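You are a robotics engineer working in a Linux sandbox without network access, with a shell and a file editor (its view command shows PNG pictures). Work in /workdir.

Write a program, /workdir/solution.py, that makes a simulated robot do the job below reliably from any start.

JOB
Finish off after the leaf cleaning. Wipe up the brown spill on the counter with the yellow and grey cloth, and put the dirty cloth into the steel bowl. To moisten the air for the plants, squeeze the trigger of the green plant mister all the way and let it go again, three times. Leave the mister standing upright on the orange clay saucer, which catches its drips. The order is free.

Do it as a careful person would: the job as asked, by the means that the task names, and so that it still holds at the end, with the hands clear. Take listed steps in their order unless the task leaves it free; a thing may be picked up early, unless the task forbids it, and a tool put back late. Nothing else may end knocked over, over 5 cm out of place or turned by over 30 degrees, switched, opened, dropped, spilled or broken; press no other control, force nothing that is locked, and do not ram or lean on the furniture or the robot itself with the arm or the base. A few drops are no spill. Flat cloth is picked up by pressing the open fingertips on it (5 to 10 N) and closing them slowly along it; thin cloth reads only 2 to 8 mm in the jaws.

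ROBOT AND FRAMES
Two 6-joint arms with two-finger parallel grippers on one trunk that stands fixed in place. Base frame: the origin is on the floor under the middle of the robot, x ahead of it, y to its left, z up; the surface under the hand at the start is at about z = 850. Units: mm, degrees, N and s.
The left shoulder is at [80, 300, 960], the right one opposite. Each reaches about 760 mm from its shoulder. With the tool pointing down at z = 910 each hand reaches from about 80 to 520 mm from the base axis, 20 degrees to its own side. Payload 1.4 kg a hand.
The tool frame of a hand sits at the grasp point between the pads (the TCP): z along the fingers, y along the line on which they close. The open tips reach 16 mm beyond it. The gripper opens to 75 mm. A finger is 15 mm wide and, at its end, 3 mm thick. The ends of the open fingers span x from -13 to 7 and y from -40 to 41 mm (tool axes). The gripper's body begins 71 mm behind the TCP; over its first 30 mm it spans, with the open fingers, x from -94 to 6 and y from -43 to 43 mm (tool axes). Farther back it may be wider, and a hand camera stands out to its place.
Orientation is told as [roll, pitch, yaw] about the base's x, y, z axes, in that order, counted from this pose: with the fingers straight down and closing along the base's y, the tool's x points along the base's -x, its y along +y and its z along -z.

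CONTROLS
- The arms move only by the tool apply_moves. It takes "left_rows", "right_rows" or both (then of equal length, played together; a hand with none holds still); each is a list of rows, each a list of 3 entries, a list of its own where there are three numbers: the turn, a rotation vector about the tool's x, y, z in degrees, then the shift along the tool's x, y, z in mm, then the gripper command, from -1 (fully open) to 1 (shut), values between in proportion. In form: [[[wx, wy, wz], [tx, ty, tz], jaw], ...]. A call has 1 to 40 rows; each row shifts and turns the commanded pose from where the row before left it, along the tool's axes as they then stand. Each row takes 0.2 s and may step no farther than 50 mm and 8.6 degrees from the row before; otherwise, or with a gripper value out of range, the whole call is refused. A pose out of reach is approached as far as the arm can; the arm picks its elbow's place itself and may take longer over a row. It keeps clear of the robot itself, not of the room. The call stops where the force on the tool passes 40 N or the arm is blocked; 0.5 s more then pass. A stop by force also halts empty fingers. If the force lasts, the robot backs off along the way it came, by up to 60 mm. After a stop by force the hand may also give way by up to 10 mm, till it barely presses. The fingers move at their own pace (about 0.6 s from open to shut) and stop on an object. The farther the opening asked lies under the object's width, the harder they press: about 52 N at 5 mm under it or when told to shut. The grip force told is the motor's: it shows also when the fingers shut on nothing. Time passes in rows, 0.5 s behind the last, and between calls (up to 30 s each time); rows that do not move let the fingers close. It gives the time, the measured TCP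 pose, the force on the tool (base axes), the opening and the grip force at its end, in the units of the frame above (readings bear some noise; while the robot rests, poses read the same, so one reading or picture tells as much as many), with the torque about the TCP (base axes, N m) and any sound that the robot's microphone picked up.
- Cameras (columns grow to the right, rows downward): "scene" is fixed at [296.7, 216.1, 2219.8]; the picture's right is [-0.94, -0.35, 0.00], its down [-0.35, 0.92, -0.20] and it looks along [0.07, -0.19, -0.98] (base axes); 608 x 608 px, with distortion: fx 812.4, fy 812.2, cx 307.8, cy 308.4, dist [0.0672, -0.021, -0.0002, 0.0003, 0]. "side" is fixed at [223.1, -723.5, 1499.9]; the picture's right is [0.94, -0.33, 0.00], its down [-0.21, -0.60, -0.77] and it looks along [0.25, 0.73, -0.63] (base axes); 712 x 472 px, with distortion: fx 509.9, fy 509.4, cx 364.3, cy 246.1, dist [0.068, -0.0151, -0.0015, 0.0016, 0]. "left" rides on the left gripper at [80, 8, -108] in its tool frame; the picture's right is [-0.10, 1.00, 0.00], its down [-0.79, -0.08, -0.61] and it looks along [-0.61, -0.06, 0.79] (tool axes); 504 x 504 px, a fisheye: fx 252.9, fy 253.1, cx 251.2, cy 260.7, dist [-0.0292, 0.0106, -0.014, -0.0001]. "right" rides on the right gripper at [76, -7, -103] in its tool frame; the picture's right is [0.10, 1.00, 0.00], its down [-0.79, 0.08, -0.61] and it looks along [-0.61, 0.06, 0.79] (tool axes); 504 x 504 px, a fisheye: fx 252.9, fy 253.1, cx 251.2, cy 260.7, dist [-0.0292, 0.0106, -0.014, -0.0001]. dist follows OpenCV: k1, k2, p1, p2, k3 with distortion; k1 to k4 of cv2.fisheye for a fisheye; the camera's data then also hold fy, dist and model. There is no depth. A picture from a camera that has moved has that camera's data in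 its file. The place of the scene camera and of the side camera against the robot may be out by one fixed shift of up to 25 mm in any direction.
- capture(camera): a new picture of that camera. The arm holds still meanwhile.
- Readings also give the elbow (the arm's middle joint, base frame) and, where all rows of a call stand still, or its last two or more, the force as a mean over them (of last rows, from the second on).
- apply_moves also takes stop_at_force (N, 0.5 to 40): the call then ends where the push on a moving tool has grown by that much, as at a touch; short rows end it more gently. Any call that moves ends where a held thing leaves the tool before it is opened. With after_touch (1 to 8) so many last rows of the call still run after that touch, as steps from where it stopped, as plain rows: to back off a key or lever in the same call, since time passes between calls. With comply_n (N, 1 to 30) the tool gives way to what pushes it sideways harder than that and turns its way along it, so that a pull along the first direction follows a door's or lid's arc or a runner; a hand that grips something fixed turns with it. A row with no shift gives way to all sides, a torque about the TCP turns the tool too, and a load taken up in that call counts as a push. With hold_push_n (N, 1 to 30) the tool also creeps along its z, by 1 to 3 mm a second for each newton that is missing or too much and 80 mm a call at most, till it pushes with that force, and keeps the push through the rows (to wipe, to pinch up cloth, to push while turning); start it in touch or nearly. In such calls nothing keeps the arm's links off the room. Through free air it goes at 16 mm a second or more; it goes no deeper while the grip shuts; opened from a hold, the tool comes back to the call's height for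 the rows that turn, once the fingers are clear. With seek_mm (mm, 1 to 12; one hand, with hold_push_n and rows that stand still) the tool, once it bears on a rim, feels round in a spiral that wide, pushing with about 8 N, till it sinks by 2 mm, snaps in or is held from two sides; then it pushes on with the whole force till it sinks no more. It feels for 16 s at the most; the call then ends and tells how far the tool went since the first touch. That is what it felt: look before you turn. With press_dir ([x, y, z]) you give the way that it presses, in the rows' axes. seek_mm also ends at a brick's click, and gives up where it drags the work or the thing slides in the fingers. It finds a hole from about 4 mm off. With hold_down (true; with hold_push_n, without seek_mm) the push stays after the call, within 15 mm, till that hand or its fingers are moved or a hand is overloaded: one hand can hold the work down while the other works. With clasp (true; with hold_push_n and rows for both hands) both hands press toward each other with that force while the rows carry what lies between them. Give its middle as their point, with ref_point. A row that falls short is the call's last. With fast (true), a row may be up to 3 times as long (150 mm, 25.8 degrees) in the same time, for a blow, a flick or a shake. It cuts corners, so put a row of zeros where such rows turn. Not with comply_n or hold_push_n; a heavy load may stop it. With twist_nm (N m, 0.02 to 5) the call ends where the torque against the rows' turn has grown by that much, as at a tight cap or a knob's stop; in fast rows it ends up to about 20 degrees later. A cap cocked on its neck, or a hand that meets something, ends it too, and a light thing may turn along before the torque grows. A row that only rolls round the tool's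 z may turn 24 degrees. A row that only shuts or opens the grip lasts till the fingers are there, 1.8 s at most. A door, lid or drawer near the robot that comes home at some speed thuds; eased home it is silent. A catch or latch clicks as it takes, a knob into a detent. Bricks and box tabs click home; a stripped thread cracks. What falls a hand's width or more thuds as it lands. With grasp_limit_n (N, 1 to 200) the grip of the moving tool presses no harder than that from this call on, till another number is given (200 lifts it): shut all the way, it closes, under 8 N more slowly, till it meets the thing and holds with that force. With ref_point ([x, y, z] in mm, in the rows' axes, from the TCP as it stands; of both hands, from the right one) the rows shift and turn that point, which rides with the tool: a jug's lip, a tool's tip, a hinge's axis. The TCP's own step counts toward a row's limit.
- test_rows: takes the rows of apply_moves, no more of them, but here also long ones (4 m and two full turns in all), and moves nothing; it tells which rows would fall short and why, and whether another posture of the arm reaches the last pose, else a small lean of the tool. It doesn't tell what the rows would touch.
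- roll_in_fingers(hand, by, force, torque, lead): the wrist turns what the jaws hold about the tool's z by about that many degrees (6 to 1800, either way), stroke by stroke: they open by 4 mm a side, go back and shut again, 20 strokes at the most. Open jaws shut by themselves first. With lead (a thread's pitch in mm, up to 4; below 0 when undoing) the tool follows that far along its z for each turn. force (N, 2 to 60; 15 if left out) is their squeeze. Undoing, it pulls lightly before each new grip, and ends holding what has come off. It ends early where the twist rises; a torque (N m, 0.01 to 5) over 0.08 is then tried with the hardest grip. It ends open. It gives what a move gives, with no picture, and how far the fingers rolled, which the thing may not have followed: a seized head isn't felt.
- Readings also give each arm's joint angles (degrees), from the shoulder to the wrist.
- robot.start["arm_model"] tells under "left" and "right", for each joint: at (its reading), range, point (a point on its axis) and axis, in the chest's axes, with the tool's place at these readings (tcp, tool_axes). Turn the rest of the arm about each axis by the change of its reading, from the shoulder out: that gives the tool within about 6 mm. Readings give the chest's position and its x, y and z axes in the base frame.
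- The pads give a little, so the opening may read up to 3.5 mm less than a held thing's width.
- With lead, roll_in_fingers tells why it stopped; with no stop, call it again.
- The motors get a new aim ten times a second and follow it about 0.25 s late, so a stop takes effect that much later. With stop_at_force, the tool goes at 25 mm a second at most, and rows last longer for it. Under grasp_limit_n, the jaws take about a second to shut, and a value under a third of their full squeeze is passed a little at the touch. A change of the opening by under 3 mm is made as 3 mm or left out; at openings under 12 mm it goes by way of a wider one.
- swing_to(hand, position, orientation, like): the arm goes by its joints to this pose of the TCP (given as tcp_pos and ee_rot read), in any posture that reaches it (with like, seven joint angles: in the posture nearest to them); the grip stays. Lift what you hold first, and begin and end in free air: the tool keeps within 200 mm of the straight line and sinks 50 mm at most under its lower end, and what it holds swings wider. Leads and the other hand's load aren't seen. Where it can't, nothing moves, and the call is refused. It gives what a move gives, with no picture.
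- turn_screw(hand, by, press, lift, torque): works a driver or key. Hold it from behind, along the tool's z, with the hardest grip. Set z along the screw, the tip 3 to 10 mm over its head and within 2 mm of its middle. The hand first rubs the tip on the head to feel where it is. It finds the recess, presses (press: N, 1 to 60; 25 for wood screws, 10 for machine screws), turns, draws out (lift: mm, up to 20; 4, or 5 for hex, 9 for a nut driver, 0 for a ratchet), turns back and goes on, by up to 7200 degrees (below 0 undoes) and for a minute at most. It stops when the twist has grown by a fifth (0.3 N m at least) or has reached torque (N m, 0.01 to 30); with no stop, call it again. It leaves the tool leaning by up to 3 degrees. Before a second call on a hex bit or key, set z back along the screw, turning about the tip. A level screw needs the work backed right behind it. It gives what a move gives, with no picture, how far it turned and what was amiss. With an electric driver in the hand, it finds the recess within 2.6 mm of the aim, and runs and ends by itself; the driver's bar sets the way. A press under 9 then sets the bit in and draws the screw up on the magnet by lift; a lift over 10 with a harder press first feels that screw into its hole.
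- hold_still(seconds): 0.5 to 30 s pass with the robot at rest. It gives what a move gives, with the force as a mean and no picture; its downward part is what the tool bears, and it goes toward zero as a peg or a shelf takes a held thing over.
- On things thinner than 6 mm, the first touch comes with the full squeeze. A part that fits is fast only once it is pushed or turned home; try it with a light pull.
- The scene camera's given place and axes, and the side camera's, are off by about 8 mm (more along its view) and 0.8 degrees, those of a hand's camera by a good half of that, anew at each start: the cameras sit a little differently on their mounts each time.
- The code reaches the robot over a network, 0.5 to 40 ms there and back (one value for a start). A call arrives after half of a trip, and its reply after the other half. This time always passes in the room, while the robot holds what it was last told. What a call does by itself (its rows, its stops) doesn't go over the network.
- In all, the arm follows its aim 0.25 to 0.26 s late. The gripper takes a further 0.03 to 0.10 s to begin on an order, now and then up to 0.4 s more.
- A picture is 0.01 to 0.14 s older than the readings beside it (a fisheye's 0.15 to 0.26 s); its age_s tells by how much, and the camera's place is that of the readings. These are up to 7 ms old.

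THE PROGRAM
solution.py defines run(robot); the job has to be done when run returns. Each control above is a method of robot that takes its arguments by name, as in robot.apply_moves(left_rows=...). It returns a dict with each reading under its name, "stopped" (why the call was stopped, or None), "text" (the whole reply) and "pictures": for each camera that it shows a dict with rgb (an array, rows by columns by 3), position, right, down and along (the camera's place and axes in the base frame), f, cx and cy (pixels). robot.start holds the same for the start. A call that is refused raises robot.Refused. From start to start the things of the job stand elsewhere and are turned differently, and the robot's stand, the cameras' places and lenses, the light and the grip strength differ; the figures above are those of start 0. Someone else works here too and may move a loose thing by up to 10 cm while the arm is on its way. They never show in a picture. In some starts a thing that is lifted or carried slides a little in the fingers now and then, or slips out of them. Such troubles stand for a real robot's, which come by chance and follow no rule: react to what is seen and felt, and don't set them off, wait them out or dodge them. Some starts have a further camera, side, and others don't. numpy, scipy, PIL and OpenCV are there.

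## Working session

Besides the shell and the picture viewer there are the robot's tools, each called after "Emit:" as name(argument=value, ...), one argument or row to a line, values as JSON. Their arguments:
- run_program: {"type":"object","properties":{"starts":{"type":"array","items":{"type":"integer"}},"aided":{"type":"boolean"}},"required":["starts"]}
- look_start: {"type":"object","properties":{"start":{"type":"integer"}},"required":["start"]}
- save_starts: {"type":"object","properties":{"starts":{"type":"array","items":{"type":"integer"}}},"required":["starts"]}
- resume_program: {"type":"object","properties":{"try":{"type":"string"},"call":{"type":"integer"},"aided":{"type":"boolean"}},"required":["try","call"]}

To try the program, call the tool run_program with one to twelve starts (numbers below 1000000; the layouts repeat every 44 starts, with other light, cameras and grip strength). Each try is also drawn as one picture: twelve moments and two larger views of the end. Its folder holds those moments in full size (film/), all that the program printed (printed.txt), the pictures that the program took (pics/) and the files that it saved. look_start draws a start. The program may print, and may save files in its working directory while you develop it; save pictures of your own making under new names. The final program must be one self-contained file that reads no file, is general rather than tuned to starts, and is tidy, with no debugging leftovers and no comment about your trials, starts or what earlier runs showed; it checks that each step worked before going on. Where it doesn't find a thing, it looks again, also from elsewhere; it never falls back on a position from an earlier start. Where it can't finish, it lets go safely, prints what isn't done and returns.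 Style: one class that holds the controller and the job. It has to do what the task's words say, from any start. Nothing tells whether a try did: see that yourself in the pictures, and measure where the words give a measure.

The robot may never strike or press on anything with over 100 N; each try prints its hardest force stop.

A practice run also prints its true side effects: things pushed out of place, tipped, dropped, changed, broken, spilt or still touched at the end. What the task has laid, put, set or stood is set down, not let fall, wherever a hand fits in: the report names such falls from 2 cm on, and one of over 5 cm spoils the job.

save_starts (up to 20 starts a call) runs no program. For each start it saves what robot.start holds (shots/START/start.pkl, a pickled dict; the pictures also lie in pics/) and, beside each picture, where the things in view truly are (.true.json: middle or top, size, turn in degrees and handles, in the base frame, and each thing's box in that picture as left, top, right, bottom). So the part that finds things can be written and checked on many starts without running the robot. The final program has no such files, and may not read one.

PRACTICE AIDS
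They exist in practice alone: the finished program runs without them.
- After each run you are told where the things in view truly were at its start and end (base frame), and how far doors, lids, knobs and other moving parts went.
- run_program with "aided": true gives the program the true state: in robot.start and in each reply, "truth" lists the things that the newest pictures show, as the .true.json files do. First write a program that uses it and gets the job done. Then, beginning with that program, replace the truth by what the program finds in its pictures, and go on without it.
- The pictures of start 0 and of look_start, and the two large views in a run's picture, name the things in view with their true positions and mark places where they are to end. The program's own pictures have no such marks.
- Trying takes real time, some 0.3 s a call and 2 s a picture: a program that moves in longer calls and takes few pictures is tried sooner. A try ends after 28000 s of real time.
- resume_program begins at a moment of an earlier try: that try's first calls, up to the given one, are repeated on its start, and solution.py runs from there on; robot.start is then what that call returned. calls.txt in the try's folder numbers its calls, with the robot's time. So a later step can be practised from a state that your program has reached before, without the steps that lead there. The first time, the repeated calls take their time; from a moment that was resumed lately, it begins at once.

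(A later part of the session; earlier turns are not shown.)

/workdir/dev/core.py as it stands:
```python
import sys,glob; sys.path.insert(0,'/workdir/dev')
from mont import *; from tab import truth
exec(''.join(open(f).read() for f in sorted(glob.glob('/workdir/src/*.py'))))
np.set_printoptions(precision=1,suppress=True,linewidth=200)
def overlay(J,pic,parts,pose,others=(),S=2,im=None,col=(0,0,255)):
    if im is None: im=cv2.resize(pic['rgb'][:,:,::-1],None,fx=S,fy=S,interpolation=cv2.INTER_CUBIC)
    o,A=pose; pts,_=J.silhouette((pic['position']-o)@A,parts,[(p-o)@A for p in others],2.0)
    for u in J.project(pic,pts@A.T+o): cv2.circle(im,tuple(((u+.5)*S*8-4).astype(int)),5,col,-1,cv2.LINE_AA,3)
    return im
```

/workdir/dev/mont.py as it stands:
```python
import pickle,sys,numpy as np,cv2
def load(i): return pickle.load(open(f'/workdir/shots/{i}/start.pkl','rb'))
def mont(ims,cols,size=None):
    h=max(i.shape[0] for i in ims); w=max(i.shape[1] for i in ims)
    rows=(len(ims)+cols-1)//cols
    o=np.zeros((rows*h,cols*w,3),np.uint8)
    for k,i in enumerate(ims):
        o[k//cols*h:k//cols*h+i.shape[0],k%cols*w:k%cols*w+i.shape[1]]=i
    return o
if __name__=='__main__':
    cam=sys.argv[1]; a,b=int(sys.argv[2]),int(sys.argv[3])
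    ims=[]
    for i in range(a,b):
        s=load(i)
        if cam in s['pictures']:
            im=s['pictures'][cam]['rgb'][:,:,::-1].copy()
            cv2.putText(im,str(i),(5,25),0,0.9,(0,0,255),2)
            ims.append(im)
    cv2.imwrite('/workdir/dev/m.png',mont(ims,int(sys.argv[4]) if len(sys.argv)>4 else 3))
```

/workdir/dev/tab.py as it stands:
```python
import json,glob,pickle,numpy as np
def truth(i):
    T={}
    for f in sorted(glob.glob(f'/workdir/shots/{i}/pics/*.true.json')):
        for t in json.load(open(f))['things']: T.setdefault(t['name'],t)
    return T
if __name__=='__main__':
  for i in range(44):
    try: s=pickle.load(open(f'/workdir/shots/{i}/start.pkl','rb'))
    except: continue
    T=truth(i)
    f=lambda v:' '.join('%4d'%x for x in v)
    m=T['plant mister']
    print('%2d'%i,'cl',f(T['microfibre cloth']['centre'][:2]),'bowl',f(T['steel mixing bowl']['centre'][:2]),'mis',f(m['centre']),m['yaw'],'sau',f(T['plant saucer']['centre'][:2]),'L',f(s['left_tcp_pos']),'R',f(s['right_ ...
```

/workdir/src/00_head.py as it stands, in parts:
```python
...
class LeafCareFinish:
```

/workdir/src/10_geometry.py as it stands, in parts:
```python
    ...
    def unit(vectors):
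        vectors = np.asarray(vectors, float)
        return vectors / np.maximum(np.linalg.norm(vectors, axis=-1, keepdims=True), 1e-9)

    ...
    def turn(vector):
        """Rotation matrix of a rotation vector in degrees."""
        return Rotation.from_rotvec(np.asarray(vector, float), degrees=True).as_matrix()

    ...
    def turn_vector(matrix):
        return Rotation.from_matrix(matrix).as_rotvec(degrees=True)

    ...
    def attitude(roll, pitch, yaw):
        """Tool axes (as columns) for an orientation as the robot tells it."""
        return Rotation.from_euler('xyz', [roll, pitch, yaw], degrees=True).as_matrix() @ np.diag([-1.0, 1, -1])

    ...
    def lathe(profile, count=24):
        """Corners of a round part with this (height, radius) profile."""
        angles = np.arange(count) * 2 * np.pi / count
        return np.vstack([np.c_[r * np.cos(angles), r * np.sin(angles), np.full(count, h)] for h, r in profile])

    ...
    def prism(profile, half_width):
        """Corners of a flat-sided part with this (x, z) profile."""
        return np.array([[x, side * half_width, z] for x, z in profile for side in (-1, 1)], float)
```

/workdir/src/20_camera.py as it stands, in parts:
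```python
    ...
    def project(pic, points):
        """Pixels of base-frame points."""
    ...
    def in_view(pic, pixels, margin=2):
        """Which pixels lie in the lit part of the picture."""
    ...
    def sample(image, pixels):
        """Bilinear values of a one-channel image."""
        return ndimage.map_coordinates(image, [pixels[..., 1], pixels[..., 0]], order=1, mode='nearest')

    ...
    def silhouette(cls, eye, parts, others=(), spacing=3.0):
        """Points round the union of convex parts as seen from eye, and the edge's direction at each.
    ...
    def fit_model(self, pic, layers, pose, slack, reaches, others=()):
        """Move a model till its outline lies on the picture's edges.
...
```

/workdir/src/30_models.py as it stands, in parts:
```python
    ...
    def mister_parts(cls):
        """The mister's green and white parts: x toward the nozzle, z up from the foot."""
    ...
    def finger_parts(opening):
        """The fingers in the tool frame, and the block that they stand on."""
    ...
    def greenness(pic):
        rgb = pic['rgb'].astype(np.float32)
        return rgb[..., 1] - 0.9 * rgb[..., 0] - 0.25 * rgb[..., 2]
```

View /workdir/start0/pics/000_side.png

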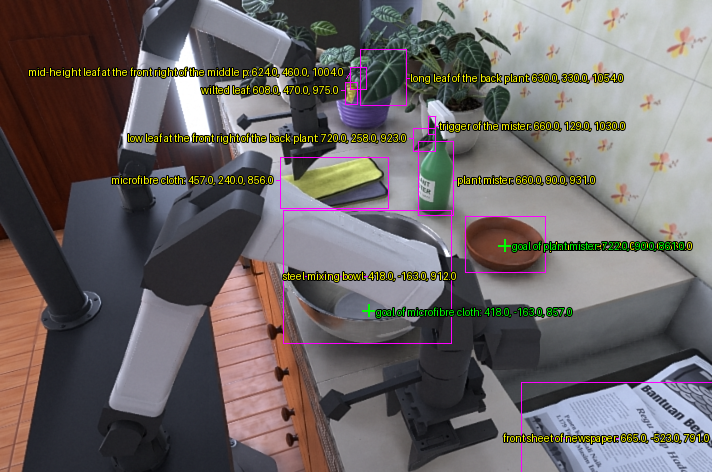

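View /workdir/start0/pics/000_scene.png

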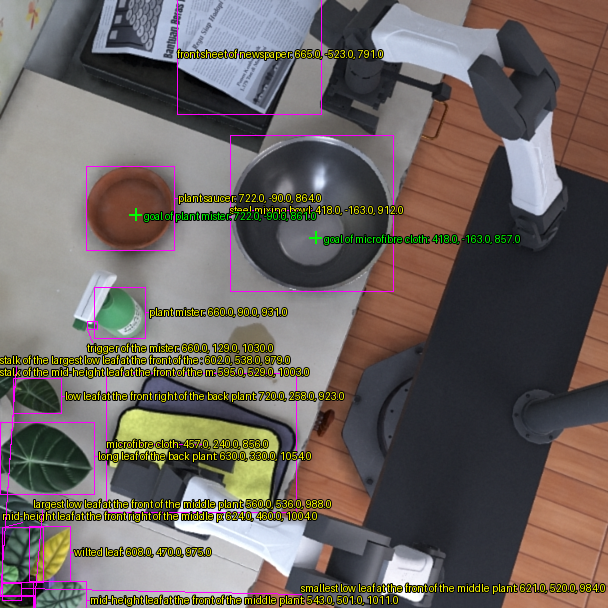

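```bash
cd /workdir; python dev/tab.py; python dev/mfit.py
```

```text
 0 cl  457  240 bowl  418 -163 mis  660   90  931 -90.0 sau  722  -90 L  396  302  884 R  378 -408  885 True  296  216 2219 812 504 252
 1 cl  457  190 bowl  422 -210 mis  660   40  931 -90.0 sau  782 -128 L  398  297  886 R  388 -221  885 True  376  -50 1936 569 504 252
 2 cl  457  140 bowl  431 -269 mis  660  -10  931 -90.0 sau  810 -165 L  305  300 1033 R  236 -462 1033 True  197  -34 1920 564 504 252
 3 cl  457  190 bowl  450 -220 mis  660   40  931 -90.0 sau  756 -255 L  305  300 1032 R  237 -461 1033 True  366 -198 1951 506 504 252
 4 cl  457  190 bowl  418 -194 mis  660   40  931 -90.0 sau  743 -140 L  399  297  886 R  379 -408  885 True  238  164 1858 612 504 252
 5 cl  457  140 bowl  419 -259 mis  660  -10  931 -90.0 sau  725 -223 L  305  300 1032 R  235 -461 1033 True  405  125 1937 567 504 252
 6 cl  457  140 bowl  443 -239 mis  660  -10  931 -90.0 sau  785 -216 L  305  300 1033 R  234 -460 1034 True  285 -341 2289 778 504 252
 7 cl  457  190 bowl  417 -207 mis  660   40  931 -90.0 sau  741 -194 L  396  297  888 R  387 -221  887 True  352  261 1897 589 504 252
 8 cl  457  190 bowl  412 -197 mis  660   40  931 -90.0 sau  732 -234 L  399  300  885 R  378 -407  885 True  404  -67 1970 537 504 252
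 9 cl  457  190 bowl  452 -197 mis  660   40  931 -90.0 sau  804 -106 L  398  299  885 R  378 -406  883 True  296 -151 1888 605 504 252
10 cl  457  140 bowl  465 -271 mis  660  -10  931 -90.0 sau  793 -214 L  306  303 1033 R  237 -460 1034 True  403 -216 1964 491 504 252
11 cl  457   90 bowl  464 -286 mis  660  -60  931 -90.0 sau  811 -171 L  306  299 1033 R  236 -462 1034 True  380  151 1942 534 504 252
12 cl  457   90 bowl  450 -320 mis  660  -60  931 -90.0 sau  812 -182 L  305  299 1033 R  238 -463 1034 True  415  -65 1973 476 504 252
13 cl  457  140 bowl  453 -245 mis  660  -10  931 -90.0 sau  723 -169 L  305  300 1033 R  236 -463 1034 True  292 -157 1936 588 504 252
14 cl  457  190 bowl  402 -201 mis  660   40  931 -90.0 sau  655 -154 L  397  299  883 R  378 -409  884 True  417 -112 1904 612 504 252
15 cl  457   90 bowl  462 -311 mis  660  -60  931 -90.0 sau  819 -245 L  305  302 1033 R  237 -463 1034 True  516  191 2315 812 504 252
16 cl  457  190 bowl  425 -195 mis  660   40  931 -90.0 sau  797  -94 L  397  302  884 R  378 -407  883 True  403 -275 1889 571 504 252
17 cl  457  190 bowl  423 -198 mis  660   40  931 -90.0 sau  788 -163 L  398  297  885 R  377 -410  885 True  415 -122 1945 510 504 252
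18 cl  457   90 bowl  477 -295 mis  660  -60  931 -90.0 sau  830 -190 L  305  302 1033 R  238 -460 1033 True  304  -24 1963 554 504 252
19 cl  457  190 bowl  450 -220 mis  660   40  931 -90.0 sau  773 -150 L  306  299 1033 R  236 -462 1034 True  377 -211 1957 531 504 252
20 cl  457  140 bowl  521 -265 mis  660  -10  931 -90.0 sau  772 -268 L  397  303  886 R  293 -378  884 True  103  -29 2275 812 504 252
21 cl  457  190 bowl  450 -220 mis  660   40  931 -90.0 sau  761 -150 L  309  301 1032 R  237 -460 1033 True  419   49 1961 619 504 252
22 cl  457  190 bowl  420 -221 mis  660   40  931 -90.0 sau  724 -244 L  397  299  885 R  387 -222  885 True  232  136 1938 596 504 252
23 cl  457  140 bowl  487 -277 mis  660  -10  931 -90.0 sau  739 -268 L  306  302 1032 R  237 -463 1034 True  267 -273 1918 566 504 252
24 cl  457  190 bowl  475 -212 mis  660   40  931 -90.0 sau  792 -167 L  398  302  887 R  377 -411  885 True  265  -49 1899 613 504 252
25 cl  457  190 bowl  450 -220 mis  660   40  931 -90.0 sau  708 -228 L  306  300 1032 R  243 -465 1033 True  151 -149 1874 631 504 252
26 cl  457  190 bowl  400 -216 mis  660   40  931 -90.0 sau  800 -143 L  398  297  886 R  386 -219  885 True  238  360 2228 812 504 252
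27 cl  457  140 bowl  471 -267 mis  660  -10  931 -90.0 sau  827 -197 L  303  302 1032 R  235 -459 1034 True  293  270 2272 812 504 252
28 cl  457  190 bowl  450 -220 mis  660   40  931 -90.0 sau  695 -241 L  305  300 1033 R  238 -461 1033 True  211   24 1905 564 504 252
29 cl  457  190 bowl  414 -218 mis  660   40  931 -90.0 sau  670 -141 L  397  302  885 R  388 -221  884 True  255  -32 1897 686 504 252
30 cl  457  190 bowl  408 -206 mis  660   40  931 -90.0 sau  718 -217 L  398  302  890 R  393 -222  888 True  243  254 2285 812 504 252
31 cl  457   90 bowl  450 -320 mis  660  -60  931 -90.0 sau  832 -219 L  309  299 1033 R  238 -462 1034 True  393 -113 1980 559 504 252
32 cl  457  190 bowl  418 -215 mis  660   40  931 -90.0 sau  748 -248 L  399  302  887 R  387 -220  886 True  368 -104 1980 523 504 252
33 cl  457  190 bowl  538 -197 mis  660   40  931 -90.0 sau  817 -205 L  398  299  886 R  307 -298  884 True  467  229 1961 681 504 252
34 cl  457  240 bowl  501 -170 mis  660   90  931 -90.0 sau  788  -55 L  396  300  886 R  379 -410  885 True  322  -87 1900 619 504 252
35 cl  507  240 bowl  511 -161 mis  710   90  931 -90.0 sau  783 -198 L  398  299  884 R  302 -297  884 True  423 -197 1943 584 504 252
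36 cl  457  240 bowl  509 -156 mis  660   90  931 -90.0 sau  793 -109 L  399  300  885 R  305 -302  884 True  170  -47 2233 812 504 252
37 cl  457  140 bowl  513 -261 mis  660  -10  931 -90.0 sau  778 -254 L  396  299  885 R  292 -378  884 True  393  -43 1966 568 504 252
38 cl  457   90 bowl  546 -319 mis  660  -60  931 -90.0 sau  826 -244 L  397  302  885 R  306 -300  884 True  107  -86 2260 812 504 252
39 cl  457  190 bowl  450 -220 mis  660   40  931 -90.0 sau  821 -206 L  305  299 1032 R  237 -461 1033 True  405 -168 1979 444 504 252
40 cl  457  190 bowl  468 -205 mis  660   40  931 -90.0 sau  794 -148 L  397  299  887 R  380 -410  886 True  409 -182 1930 476 504 252
41 cl  507  190 bowl  526 -189 mis  710   40  931 -90.0 sau  827 -181 L  396  302  885 R  303 -301  885 True  290   16 1923 620 504 252
42 cl  507  240 bowl  509 -160 mis  710   90  931 -90.0 sau  794 -164 L  396  302  885 R  306 -298  884 True  441    3 1954 671 504 252
43 cl  457  190 bowl  433 -204 mis  660   40  931 -90.0 sau  820 -137 L  394  299  891 R  378 -407  885 True  327   24 1919 479 504 252
004 left 1 mount [-4.1 -3.6  2.7] 1.00 | foot [667.5  89.9 850.5] rot [ 1.1 -0.3  1.1] 0.92 10.2 collar foot in hand [ 12.1 -13.6 122.7] TCP in mister [ 17.3 122.3 173.4]
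004 left 2 mount [-4.  -3.4  2.6] 1.00 | foot [666.8  91.2 849. ] rot [1.3 0.5 0.6] 0.91 11.1 collar foot in hand [ -2.2 -12.   70.4] TCP in mister [ 13.1  70.2 158. ]
004 left 3 mount [-3.7 -3.4  3.1] 1.00 | foot [666.   94.2 851.9] rot [ 1.3 -0.4 -0.3] 0.91 12.2 collar foot in hand [75.2 -8.8 65.9] TCP in mister [ 10.8  64.7 238.1]
007 left 0 mount [-4.1 -3.5  2.8] 1.00 | foot [665.   87.6 850.1] rot [1.2 0.5 0.2] 0.87 11.5 collar foot in hand [ -1.2 -16.9  64. ] TCP in mister [ 17.3  63.5 154.4]
007 left 1 mount [-3.9 -3.4  2.9] 0.91 | foot [665.9  89.1 851.7] rot [ 1.2  0.3 -0.9] 0.88 10.0 collar foot in hand [ -6.8 -15.7   9.8] TCP in mister [ 15.4   9.3 153.9]
007 left 2 mount [-3.2 -3.2  1.4] 0.77 | foot [665.3 120.4 857.1] rot [11.   1.1 -4.5] 0.84 7.8 collar foot in hand [-10.3  -8.1  11.4] TCP in mister [  5.   10.6 149.1]
007 left 3 mount [-3.8 -3.1  2.6] 0.91 | foot [664.8 120.3 855.2] rot [9.  0.9 0.4] 0.90 8.7 collar foot in hand [-10.   -7.1   9.8] TCP in mister [  5.3   8.7 150.1]
007 right 0 mount [-0.2 -4.3 -1.5] 0.56 | foot [676.7 132.7 865.5] rot [ 0.2 -1.1 -5.7] 0.87 9.5 collar foot in hand [-25.8  -1.8  84.1] TCP in mister [-23.3  80.3 134.8]
007 right 1 mount [-0.8 -4.2 -1. ] 0.58 | foot [650.9 133.  865.6] rot [-0.6 10.  -8.4] 0.48 4.8 collar foot in hand [-23.3  -2.3  23.6] TCP in mister [ -5.1  17.7 134.3]
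007 right 2 mount [ 3.4 -2.5 -1.9] 0.19 | foot [637.2 135.  865.4] rot [ 1.3 15.3  2.1] 0.47 4.2 collar foot in hand [-21.3  -5.1  24.8] TCP in mister [  0.2  17.5 133.9]
007 right 3 mount [ 4.  -2.6 -3.1] 0.19 | foot [657.4 139.9 916.5] rot [2.6 9.1 1.2] 0.48 4.7 collar foot in hand [-24.2  -5.5  30.1] TCP in mister [ -1.1  25.1 132.2]
008 right 0 mount [-1.4  1.9 -0. ] 0.65 | foot [672.9 -16.4 845. ] rot [-2.7  0.6  0.3] 0.83 9.9 collar foot in hand [ 1.5  0.3 18.5] TCP in mister [ -1.8  18.4 162.6]
```

```bash
cd /workdir; cat > dev/col.py <<'E'
exec(open('/workdir/dev/core.py').read())
J=LeafCareFinish.__new__(LeafCareFinish)
np.set_printoptions(precision=2)
def plan(pic,z,step=2.5):
    xs=np.arange(250,950,step); ys=np.arange(-500,450,step)
    g=np.stack(np.broadcast_arrays(xs[:,None],ys[None],z),-1); u=J.project(pic,g).astype(np.float32)
    return cv2.remap(pic['rgb'],u[...,0],u[...,1],cv2.INTER_LINEAR),g
ims=[]
for i in range(44):
    s=load(i); T=truth(i); p=s['pictures']['scene']
    im,g=plan(p,850)
    sel=(g[...,0]>380)&(g[...,0]<800)&(abs(g[...,1])<250)
    w=np.median(im[sel],0)
    if i<24: ims.append(np.clip(im/w*170,0,255).astype(np.uint8)[::-1,::-1,::-1].copy())
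    if i%4==0: print(i,w,{k:(v.shape if k=='rgb' else None) for k,v in p.items()}.keys() if i==0 else '')
cv2.imwrite('dev/m.png',mont(ims,4))
E
python dev/col.py
```

```text
0 [144. 144. 137.] dict_keys(['position', 'right', 'down', 'along', 'f', 'cx', 'cy', 'fy', 'dist', 'model', 'age_s', 'rgb'])
4 [156. 152. 128.] 
8 [165. 159. 139.] 
12 [152. 146. 129.] 
16 [169. 169. 148.] 
20 [173. 168. 154.] 
24 [142. 143. 125.] 
28 [184. 183. 163.] 
32 [181. 172. 153.] 
36 [154. 153. 138.] 
40 [193. 195. 174.] 
```

View /workdir/dev/m.png

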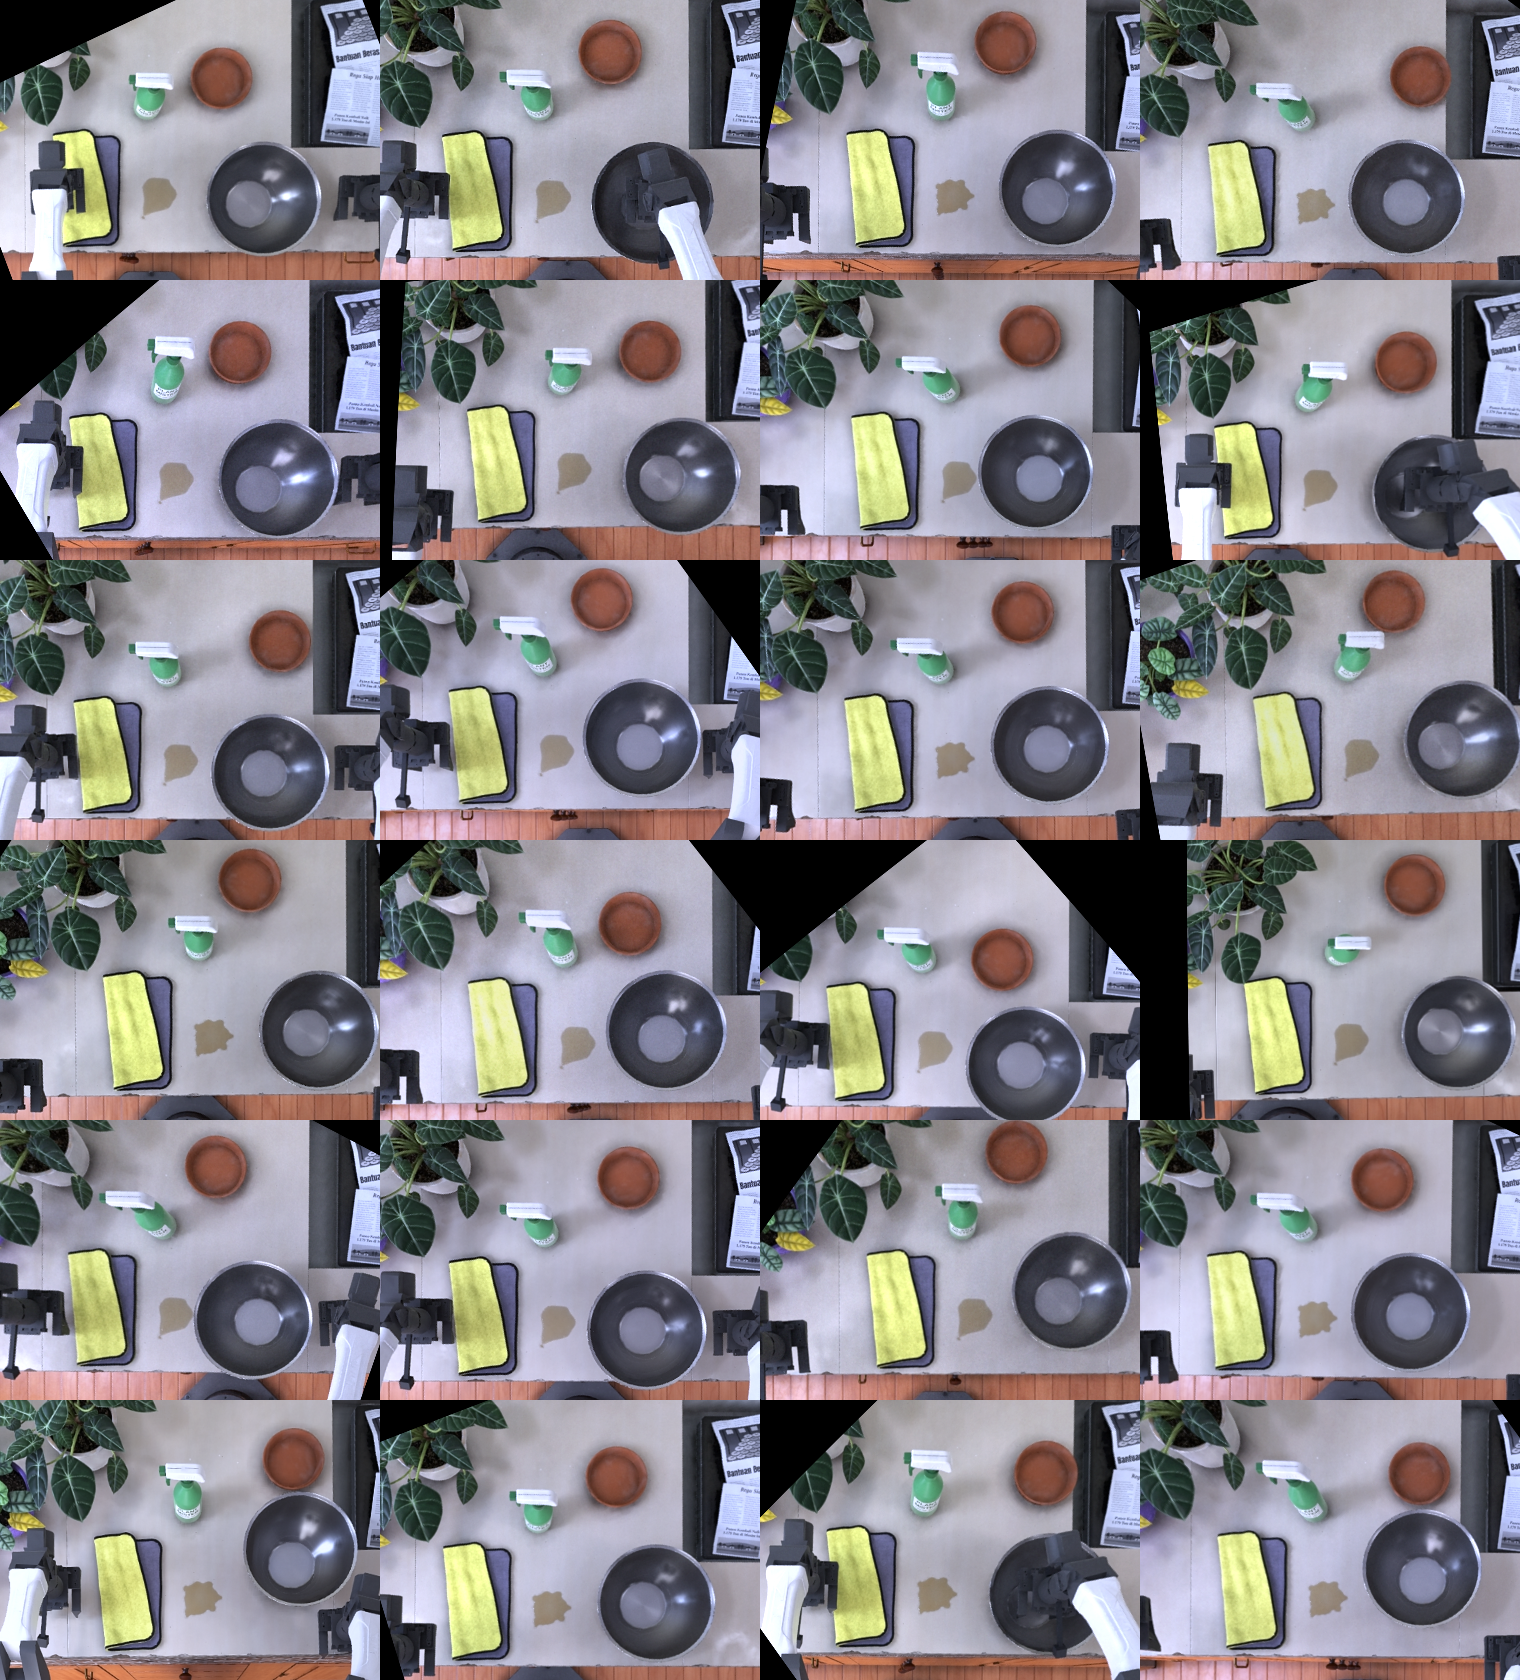

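```bash
cd /workdir; cat > dev/t.py <<'E'
exec(open('/workdir/dev/core.py').read())
J=LeafCareFinish.__new__(LeafCareFinish); G,W=J.mister_parts()
ims=[]
for run,h,idx in (('007','right',(0,2)),('008','right',(0,))):
    Lg=pickle.load(open(glob.glob('/workdir/runs/'+run+'*')[0]+'/log.pkl','rb')); st={}; k=-1
    for e in Lg:
        st.update(e[1]); r=e[1]
        if h in r.get('pictures',{}):
            k+=1
            if k not in idx: continue
            p=r['pictures'][h]; P=np.array(st[h+'_tcp_pos']); R=J.attitude(*st[h+'_ee_rot'])
            print(st[h+'_opening'])
            F,B=J.finger_parts(st[h+'_opening'])
            ims.append(overlay(J,p,F,(P,R),S=1,col=(255,255,0)))
            g=J.greenness(p); ims.append(cv2.cvtColor(np.clip(g*3+60,0,255).astype(np.uint8),cv2.COLOR_GRAY2BGR))
cv2.imwrite('/workdir/dev/m.png',mont(ims[::2]+ims[1::2],3))
E
python dev/t.py
```

```text
50.0
27.5
28.5
```

View /workdir/dev/m.png

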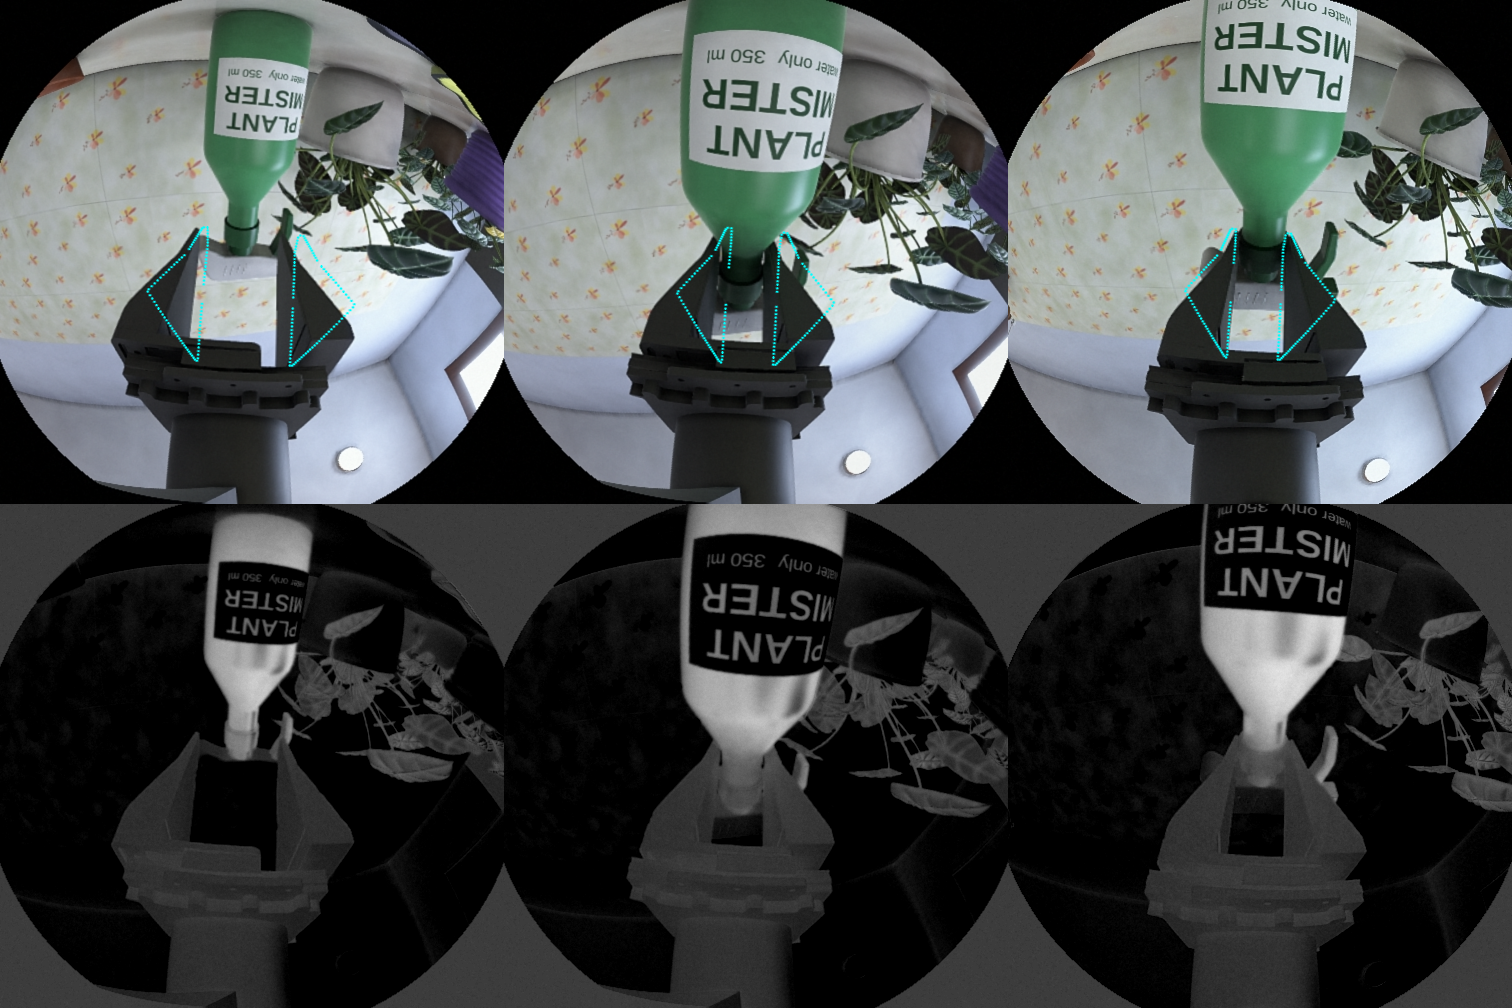

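```bash
cd /workdir
cat > src/00_head.py <<'E'
"""Mist the air, stand the mister on its saucer, wipe up the spill and put the cloth in the bowl."""
import itertools

import cv2
import numpy as np
from scipy import ndimage
from scipy.spatial import ConvexHull
from scipy.spatial.transform import Rotation

LEFT, RIGHT = 'left', 'right'
UP = np.array([0.0, 0.0, 1.0])

# The things of the job (mm).
COUNTER = 850.0
BOWL_RADIUS, BOWL_HEIGHT = 130.0, 125.0
SAUCER_RADIUS, SAUCER_HEIGHT, SAUCER_FLOOR = 75.0, 28.0, 10.0

# The part of the counter that is searched, as a grid of x and y.
PLAN_STEP = 2.5
PLAN = np.stack(np.meshgrid(np.arange(170, 1020, PLAN_STEP), np.arange(-570, 520, PLAN_STEP), indexing='ij'), -1)

# Pictures.
FISHEYE_RIM = 1.06
EDGE_FLOOR = 2.0

# The arm and its hand (mm). A finger section is its z, its least x and its thickness.
SHOULDER_OFFSET, UPPER_ARM, FOREARM, WRIST_LINK = 20.0, 264.0, 252.3, 74.0
WRIST_TO_TCP = np.array([44.0, 0.0, 166.3])
FINGER_SECTIONS = ((15.1, -5.2, 2.8), (-9, -25.3, 6.4), (-36, -45.4, 17.5))
FULL_OPENING = 75.0


class Unfinished(Exception):
    """A step could not be done."""


class LeafCareFinish:
E
cat > src/30_models.py <<'E'
    # ------------------------------------------------------------------- shapes

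    @classmethod
    def mister_parts(cls):
        """The mister's green parts, its label and its white head: x toward the nozzle, z up from the foot."""
        green = [cls.lathe([(0, 30.5), (3, 33), (33, 33)], 32),
                 cls.lathe([(89, 33), (101, 33), (106, 31.8), (141.5, 12)], 32),
                 cls.lathe([(141.5, 12), (162, 12)]),
                 cls.lathe([(162, 14.5), (181, 14.5)]),
                 cls.lathe([(181, 10.5), (194, 10.5)]),
                 cls.prism([(31, 200), (39, 200), (46, 175), (39.5, 175)], 6),
                 cls.prism([(46, 175), (39.5, 175), (38.5, 155), (43.5, 155)], 6),
                 cls.prism([(44, 205), (57, 205), (57, 221), (44, 221)], 8)]
        label = [cls.lathe([(33, 33), (89, 33)], 32)]
        head = [cls.prism([(43, 203), (43, 221), (39, 223), (-26, 221), (-33, 215), (-37, 200),
                           (-17, 193), (11, 193)], 12),
                cls.prism([(-37, 200), (-40, 185), (-35, 178), (-17, 193)], 12)]
        return green, label, head

    @staticmethod
    def finger_parts(opening):
        """The fingers in the tool frame, and the block that they stand on."""
        fingers = []
        face = opening / 2
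        for side in (-1, 1):
            sections = [[[6, side * face, z], [6, side * (face + thick), z],
                         [back, side * face, z], [back, side * (face + 1), z]]
                        for z, back, thick in FINGER_SECTIONS]
            fingers += [np.array(a + b, float) for a, b in zip(sections, sections[1:])]
        block = np.array(list(itertools.product((-90, 8), (-25 - face, 25 + face), (-35, -70))), float)
        return fingers, [block]

E
cat > src/40_find.py <<'E'
    # ----------------------------------------------------------- finding things

    def plan_view(self, pic, image, height, unseen=0.0):
        """The image laid out on the plan, as if all in it were at this height over the counter."""
        pixels = self.project(pic, np.dstack([PLAN, np.full(PLAN.shape[:2], COUNTER + height)])).astype(np.float32)
        view = cv2.remap(image.astype(np.float32), pixels[..., 0], pixels[..., 1], cv2.INTER_LINEAR)
        view[~self.in_view(pic, pixels)] = unseen
        return view

    def balanced(self, pic):
        """The picture's colours, scaled so that the bare counter has 1 in each."""
        if 'balanced' not in pic:
            rgb = cv2.GaussianBlur(pic['rgb'].astype(np.float32), (0, 0), 0.7)
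            middle = (abs(PLAN[..., 0] - 600) < 230) & (abs(PLAN[..., 1]) < 300)
            colours = self.plan_view(pic, rgb, 0)[middle]
            light = colours.min(1)
            pale = colours[(light >= 0.6 * np.percentile(light, 90)) & (light >= 0.6 * colours.max(1))]
            pic['balanced'] = rgb / np.maximum(np.median(pale, 0) if len(pale) else rgb.mean((0, 1)), 1)
        return pic['balanced']

    @staticmethod
    def greenness(rgb):
        rgb = rgb.astype(np.float32)
        return rgb[..., 1] - 0.9 * rgb[..., 0] - 0.25 * rgb[..., 2]

    @staticmethod
    def blobs(mask, least_area):
        """The connected patches of a plan mask with at least that many square mm, largest first."""
        labels, count = ndimage.label(mask)
        areas = np.bincount(labels.ravel(), minlength=count + 1)[1:] * PLAN_STEP ** 2
        return [labels == 1 + i for i in np.argsort(-areas) if areas[i] >= least_area]

    def find_round(self, pic, image, height, radius, inner, outer):
        """Middle and contrast of the circle where the image is highest just inside against just outside."""
        reach = int((radius + outer[1]) / PLAN_STEP) + 1
        beyond = np.hypot(*np.mgrid[-reach:reach + 1, -reach:reach + 1]) * PLAN_STEP - radius
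        inside, outside = (((beyond >= low) & (beyond <= high)).astype(np.float32) for low, high in (inner, outer))
        score = cv2.filter2D(self.plan_view(pic, image, height), -1, inside / inside.sum() - outside / outside.sum(),
                             borderType=cv2.BORDER_REPLICATE)
        score[PLAN[..., 0] < 300] = 0
        peak = np.unravel_index(np.argmax(score), score.shape)
        top = (score > 0.93 * score[peak]) & (np.linalg.norm(PLAN - PLAN[peak], axis=-1) < 15)
        return np.r_[PLAN[top].mean(0), COUNTER] if top.any() else None, score[peak]

    def find_saucer(self, pic):
        red, green, _ = np.moveaxis(self.balanced(pic), -1, 0)
        orange = np.clip(((red - green) / (red + green + 0.1) - 0.08) / 0.12, 0, 1)
        middle, contrast = self.find_round(pic, orange, SAUCER_HEIGHT, SAUCER_RADIUS, (-12, -1), (1, 12))
        return middle if contrast > 0.35 else None

    def find_bowl(self, pic):
        dark = np.clip((0.8 - self.balanced(pic).max(-1)) / 0.3, 0, 1)
        middle, contrast = self.find_round(pic, dark, BOWL_HEIGHT, BOWL_RADIUS, (-18, -7), (-4, 8))
        return middle if contrast > 0.3 else None

    def outline_contrast(self, pic, layers, pose, shifts, gap):
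        """For each shift of a model, how much brighter its layers' images are inside its outline than outside."""
        origin, axes = pose
        contrasts = []
        for image, parts in layers:
            if image is not None:
                rest = [part for _, more in layers if more is not parts for part in more]
                points, along = self.silhouette((pic['position'] - origin) @ axes, parts, rest, 6.0, image is None)
                points, along = points @ axes.T + origin, along @ axes.T
                outward = self.unit(np.cross(along, points - pic['position']))
                inner, outer = (self.sample(image, self.project(pic, points + side * gap * outward + shifts[:, None]))
                                for side in (-1, 1))
                contrasts.append((inner - outer).mean(1))
        return sum(contrasts)

    def find_mister(self, pic):
        """Pose of the upright mister in a picture from a fixed camera, or None."""
        colours = self.balanced(pic)
        green = np.clip(self.greenness(colours) / 0.25, 0, 1)
        white = np.clip((colours.min(-1) - 0.9) / 0.35, 0, 1)
        body, label, head = self.mister_parts()
        layers = [(green, body), (None, label), (white, head)]
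        span = np.arange(-36, 37, 4.0)
        shifts = np.array(list(itertools.product(span, span, [0.0])))
        best = (0.0, None)
        for blob in self.blobs(self.plan_view(pic, green, 100) > 0.6, 600)[:3]:
            foot = np.r_[PLAN[blob].mean(0), COUNTER]
            for yaw in range(0, 360, 15):
                axes = self.turn(yaw * UP)
                contrast = self.outline_contrast(pic, layers, (foot, axes), shifts, 4)
                if contrast.max() > best[0]:
                    best = (contrast.max(), (foot + shifts[contrast.argmax()], axes))
        self.dbg = best[0]
        if best[0] < 0.6:
            return None
        layers = [(100 * self.greenness(colours), body), (None, label), (100 * colours.min(-1), head)]
        return self.fit_model(pic, layers, best[1], [6, 6, 1, 0.5, 0.5, 10], [4, 3, 2])[0]

    def find_cloth(self, pic):
        """Plan points of the cloth's yellow face, or None."""
        red, green, blue = np.moveaxis(self.balanced(pic), -1, 0)
        yellow = (np.minimum(red, green) - blue > 0.25 * green + 0.05) & (green > 0.9 * red) & (red > 0.7 * green)
        patches = self.blobs(self.plan_view(pic, yellow, 10) > 0.5, 2500)
        return PLAN[patches[0]] if patches else None

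E
sed -i 's/, 6.0, image is None)/, 6.0)/' src/40_find.py
cat > dev/scn.py <<'E'
exec(open('/workdir/dev/core.py').read())
import time
J=LeafCareFinish.__new__(LeafCareFinish)
for i in range(44):
    s=load(i); T=truth(i); p=s['pictures']['scene']; t=time.time()
    sa=J.find_saucer(p); b=J.find_bowl(p); t1=time.time(); m=J.find_mister(p); t2=time.time(); c=J.find_cloth(p)
    d=lambda v,n:(v[:2]-T[n]['centre'][:2]) if v is not None else np.array([999.,999])
    em=d(m[0] if m else None,'plant mister')
    print(i,'mis',em,'%.2f'%J.dbg,J.turn_vector(m[1])[2].round() if m else None,'sau',d(sa,'plant saucer')-em,'bowl',d(b,'steel mixing bowl')-em,'cl',d(c.mean(0),'microfibre cloth')-em,len(c),'%.1f %.1f'%(t1-t,t2-t1))
E
python dev/scn.py
```

```text
0 mis [20.4 -8.2] 0.88 90.0 sau [ 1.4 -0.6] bowl [-1.9  3.2] cl [-3.3  2.4] 3380 0.1 0.3
1 mis [18.6  9.4] 0.89 89.0 sau [ 6.5 -6. ] bowl [ 1.7 -8.2] cl [-4.8 17.8] 4889 0.1 0.2
2 mis [18.5  4.3] 1.11 89.0 sau [-4.  -0.8] bowl [-7.   3.4] cl [ 2.  15.9] 4691 0.1 0.3
3 mis [-7.7  2. ] 0.93 88.0 sau [-1.3  1.5] bowl [1.4 3. ] cl [ 4.  13.3] 4214 0.1 0.4
4 mis [10.9 -1.1] 1.05 90.0 sau [-1.4 -1.4] bowl [-5.2  2.6] cl [-1.5 11.7] 4397 0.1 0.2
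5 mis [32.5  5.8] 0.93 90.0 sau [ 2.5 -0.3] bowl [-0.3  0.7] cl [-0.6 12.5] 4689 0.1 0.2
6 mis [12.4 -8.7] 0.93 88.0 sau [ 1.4 -4.1] bowl [-4.1  0.2] cl [ 1.  14.7] 4681 0.1 0.4
7 mis [ -9.7 -10.6] 1.04 91.0 sau [-0.   2.1] bowl [0.2 3.9] cl [2.  8.7] 4274 0.1 0.2
8 mis [  2.7 -11.1] 0.74 88.0 sau [ 1.6 -1.2] bowl [0.8 1.6] cl [ 2.1 13. ] 4695 0.1 0.4
9 mis [29.  -0.2] 0.95 89.0 sau [ 1.4 -1.3] bowl [-2.5  0.2] cl [-1.  11.9] 4680 0.1 0.5
10 mis [9.8 7.7] 0.86 89.0 sau [ 3.4 -2.4] bowl [ 0.6 -3.7] cl [-1.  13.1] 4805 0.1 0.4
11 mis [17.8 -9. ] 1.14 92.0 sau [3.7 3.2] bowl [ 2. -5.] cl [-20.4   9. ] 3509 0.1 0.4
12 mis [17.5 11.4] 0.85 90.0 sau [ 7.5 -2.9] bowl [-2.1 -5.9] cl [-2.  14.9] 4856 0.1 0.4
13 mis [ 1.8 -1.7] 0.88 89.0 sau [ 2.7 -5.6] bowl [-4.5 -6.1] cl [-9.4 13.3] 4364 0.1 0.5
14 mis [-11.6   1. ] 0.82 88.0 sau [ 0.3 -3.2] bowl [-2.9 -1.2] cl [-0.2 18.3] 4804 0.1 0.2
15 mis [ 5.5 14.6] 1.15 123.0 sau [5.5 0.4] bowl [ 2.5 -2.9] cl [-2.2 12.1] 4804 0.1 0.2
16 mis [22.1  0.6] 0.97 89.0 sau [ 0.9 -2.8] bowl [-3.3  0.7] cl [ 0.5 13.1] 4695 0.1 0.5
17 mis [ 1.5 -4.2] 0.76 89.0 sau [ 4.3 -4. ] bowl [-2.  -2.8] cl [-0.4 15.9] 4844 0.1 0.5
18 mis [20.6  3.9] 0.92 90.0 sau [ 3.9 -2.4] bowl [-3.8 -1.4] cl [-2.5 14.8] 4860 0.1 0.3
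19 mis [14.8 -3.1] 0.90 88.0 sau [-0.3 -5.6] bowl [-7.7 -1.5] cl [ 0.8 18.5] 4736 0.1 0.3
20 mis [ 12.7 -11.5] 0.95 89.0 sau [ 1.8 -0. ] bowl [-0.7  0.5] cl [-0.2 12.2] 4633 0.1 0.5
21 mis [ 5.9 13.3] 0.75 103.0 sau [-19.4  -0.8] bowl [-18.4   0.5] cl [-16.8  15.8] 4703 0.1 0.2
22 mis [29.  -0.5] 1.08 89.0 sau [ -0.8 -10.8] bowl [-15.3   2. ] cl [-4.3 17.8] 4730 0.1 0.4
23 mis [14.5 22.7] 1.01 88.0 sau [-2.3 -5.9] bowl [-7.  -2.2] cl [ 0.4 16.1] 4794 0.1 0.5
24 mis [12.7 17.8] 0.97 89.0 sau [ 1.8 -3.8] bowl [-5.6 -2.9] cl [-2.6 16.9] 4907 0.1 0.3
25 mis [-8.1 29.5] 1.14 90.0 sau [ 0.1 -0.2] bowl [ 0.6 -3.2] cl [-0.2 11.9] 4581 0.1 0.3
26 mis [-5.   5.6] 1.13 90.0 sau [-2.5  0.5] bowl [-2.1  5. ] cl [-2.8  5.7] 3846 0.1 0.5
27 mis [16.8 -7.5] 0.97 90.0 sau [-0.3 -2.5] bowl [-6.6  4.5] cl [ 0.2 15.6] 4477 0.1 0.5
28 mis [ 15.4 -21.6] 0.98 89.0 sau [ 0.8 -3.6] bowl [-4.2  0.4] cl [-2.  13.9] 4339 0.1 0.3
29 mis [ 1.1 -3. ] 0.94 88.0 sau [-1.7 -3.5] bowl [-7.6  4.7] cl [-2.6 18.5] 4889 0.1 0.3
30 mis [ 17.5 -14.5] 0.97 89.0 sau [-1.8 -7.2] bowl [-9.7  7.8] cl [ 0.2 16.8] 4474 0.1 0.4
31 mis [-16.2  -0.7] 0.84 89.0 sau [ 3.2 -4.8] bowl [-3.8 -2.6] cl [ 0.  16.7] 4897 0.1 0.4
32 mis [16.   3.7] 0.78 89.0 sau [ 2.3 -2. ] bowl [ 2.3 -0.5] cl [ 0.6 13.5] 4750 0.1 0.5
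33 mis [-16.3   2.5] 1.07 91.0 sau [3.3 0.5] bowl [ 1.8 -2.5] cl [-2.   9.4] 4468 0.1 0.2
34 mis [31.9 -8.8] 0.96 90.0 sau [ 7.3 -5.8] bowl [ -4.8 -10.2] cl [-5.9  8. ] 4260 0.1 0.3
35 mis [ -0.9 -14.3] 0.95 89.0 sau [ 1.6 -7.7] bowl [-3.9 -2.2] cl [ 6.5 10.4] 4231 0.1 0.2
36 mis [34.5 14.5] 0.90 88.0 sau [ 1.3 -4.2] bowl [-6.  -2.2] cl [-6.1  8. ] 3805 0.1 0.3
37 mis [-12.7   7.2] 0.68 75.0 sau [ 5.9 -2. ] bowl [4.7 0. ] cl [ 6.2 14.6] 4758 0.1 0.4
38 mis [19.2  7.4] 0.97 89.0 sau [3.6 0.4] bowl [-1.4 -2.1] cl [-1.7 13.6] 4774 0.1 0.5
39 mis [12.6 15.5] 0.77 89.0 sau [ 3.9 -2. ] bowl [-0.1 -2.3] cl [ 0.5 13.9] 4475 0.1 0.2
40 mis [6.2 1.1] 0.75 88.0 sau [ 0.3 -2.1] bowl [-2.2  1.9] cl [ 0.6 17.3] 4636 0.1 0.5
41 mis [-6.8 -4.8] 0.99 90.0 sau [ 2.8 -5.2] bowl [-6.3 -5.8] cl [-6. 17.] 4905 0.1 0.3
42 mis [ 24.8 -14.5] 0.85 89.0 sau [  4.4 -11.5] bowl [-8.8 -5.5] cl [ 6.7 13.7] 4246 0.1 0.3
43 mis [-12.6   2.9] 0.84 89.0 sau [2.1 0.6] bowl [ 0.8 -0.2] cl [-0.9 14. ] 4748 0.1 0.5
```

```bash
cd /workdir; cat > dev/t.py <<'E'
exec(open('/workdir/dev/core.py').read())
J=LeafCareFinish.__new__(LeafCareFinish); G,Lb,W=J.mister_parts()
ims=[];ims2=[]
for i in (15,21,37,8,39,11):
    s=load(i); p=s['pictures']['scene']; m=J.find_mister(p)
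    u=J.project(p,m[0]+[0,0,130]).astype(int); S=3
    im=overlay(J,p,G+Lb,m,W,S); overlay(J,p,W,m,(),S,im,(255,0,0))
    cr=lambda im:im[(u[1]-45)*S:(u[1]+45)*S,(u[0]-45)*S:(u[0]+45)*S]
    ims.append(cr(im)); c=J.balanced(p)
    ims2.append(cr(cv2.resize(np.clip(c*130,0,255).astype(np.uint8)[...,::-1],None,fx=S,fy=S,interpolation=cv2.INTER_CUBIC)))
cv2.imwrite('/workdir/dev/m.png',mont(ims+ims2,6))
E
python dev/t.py
```

```text
(no output)
```

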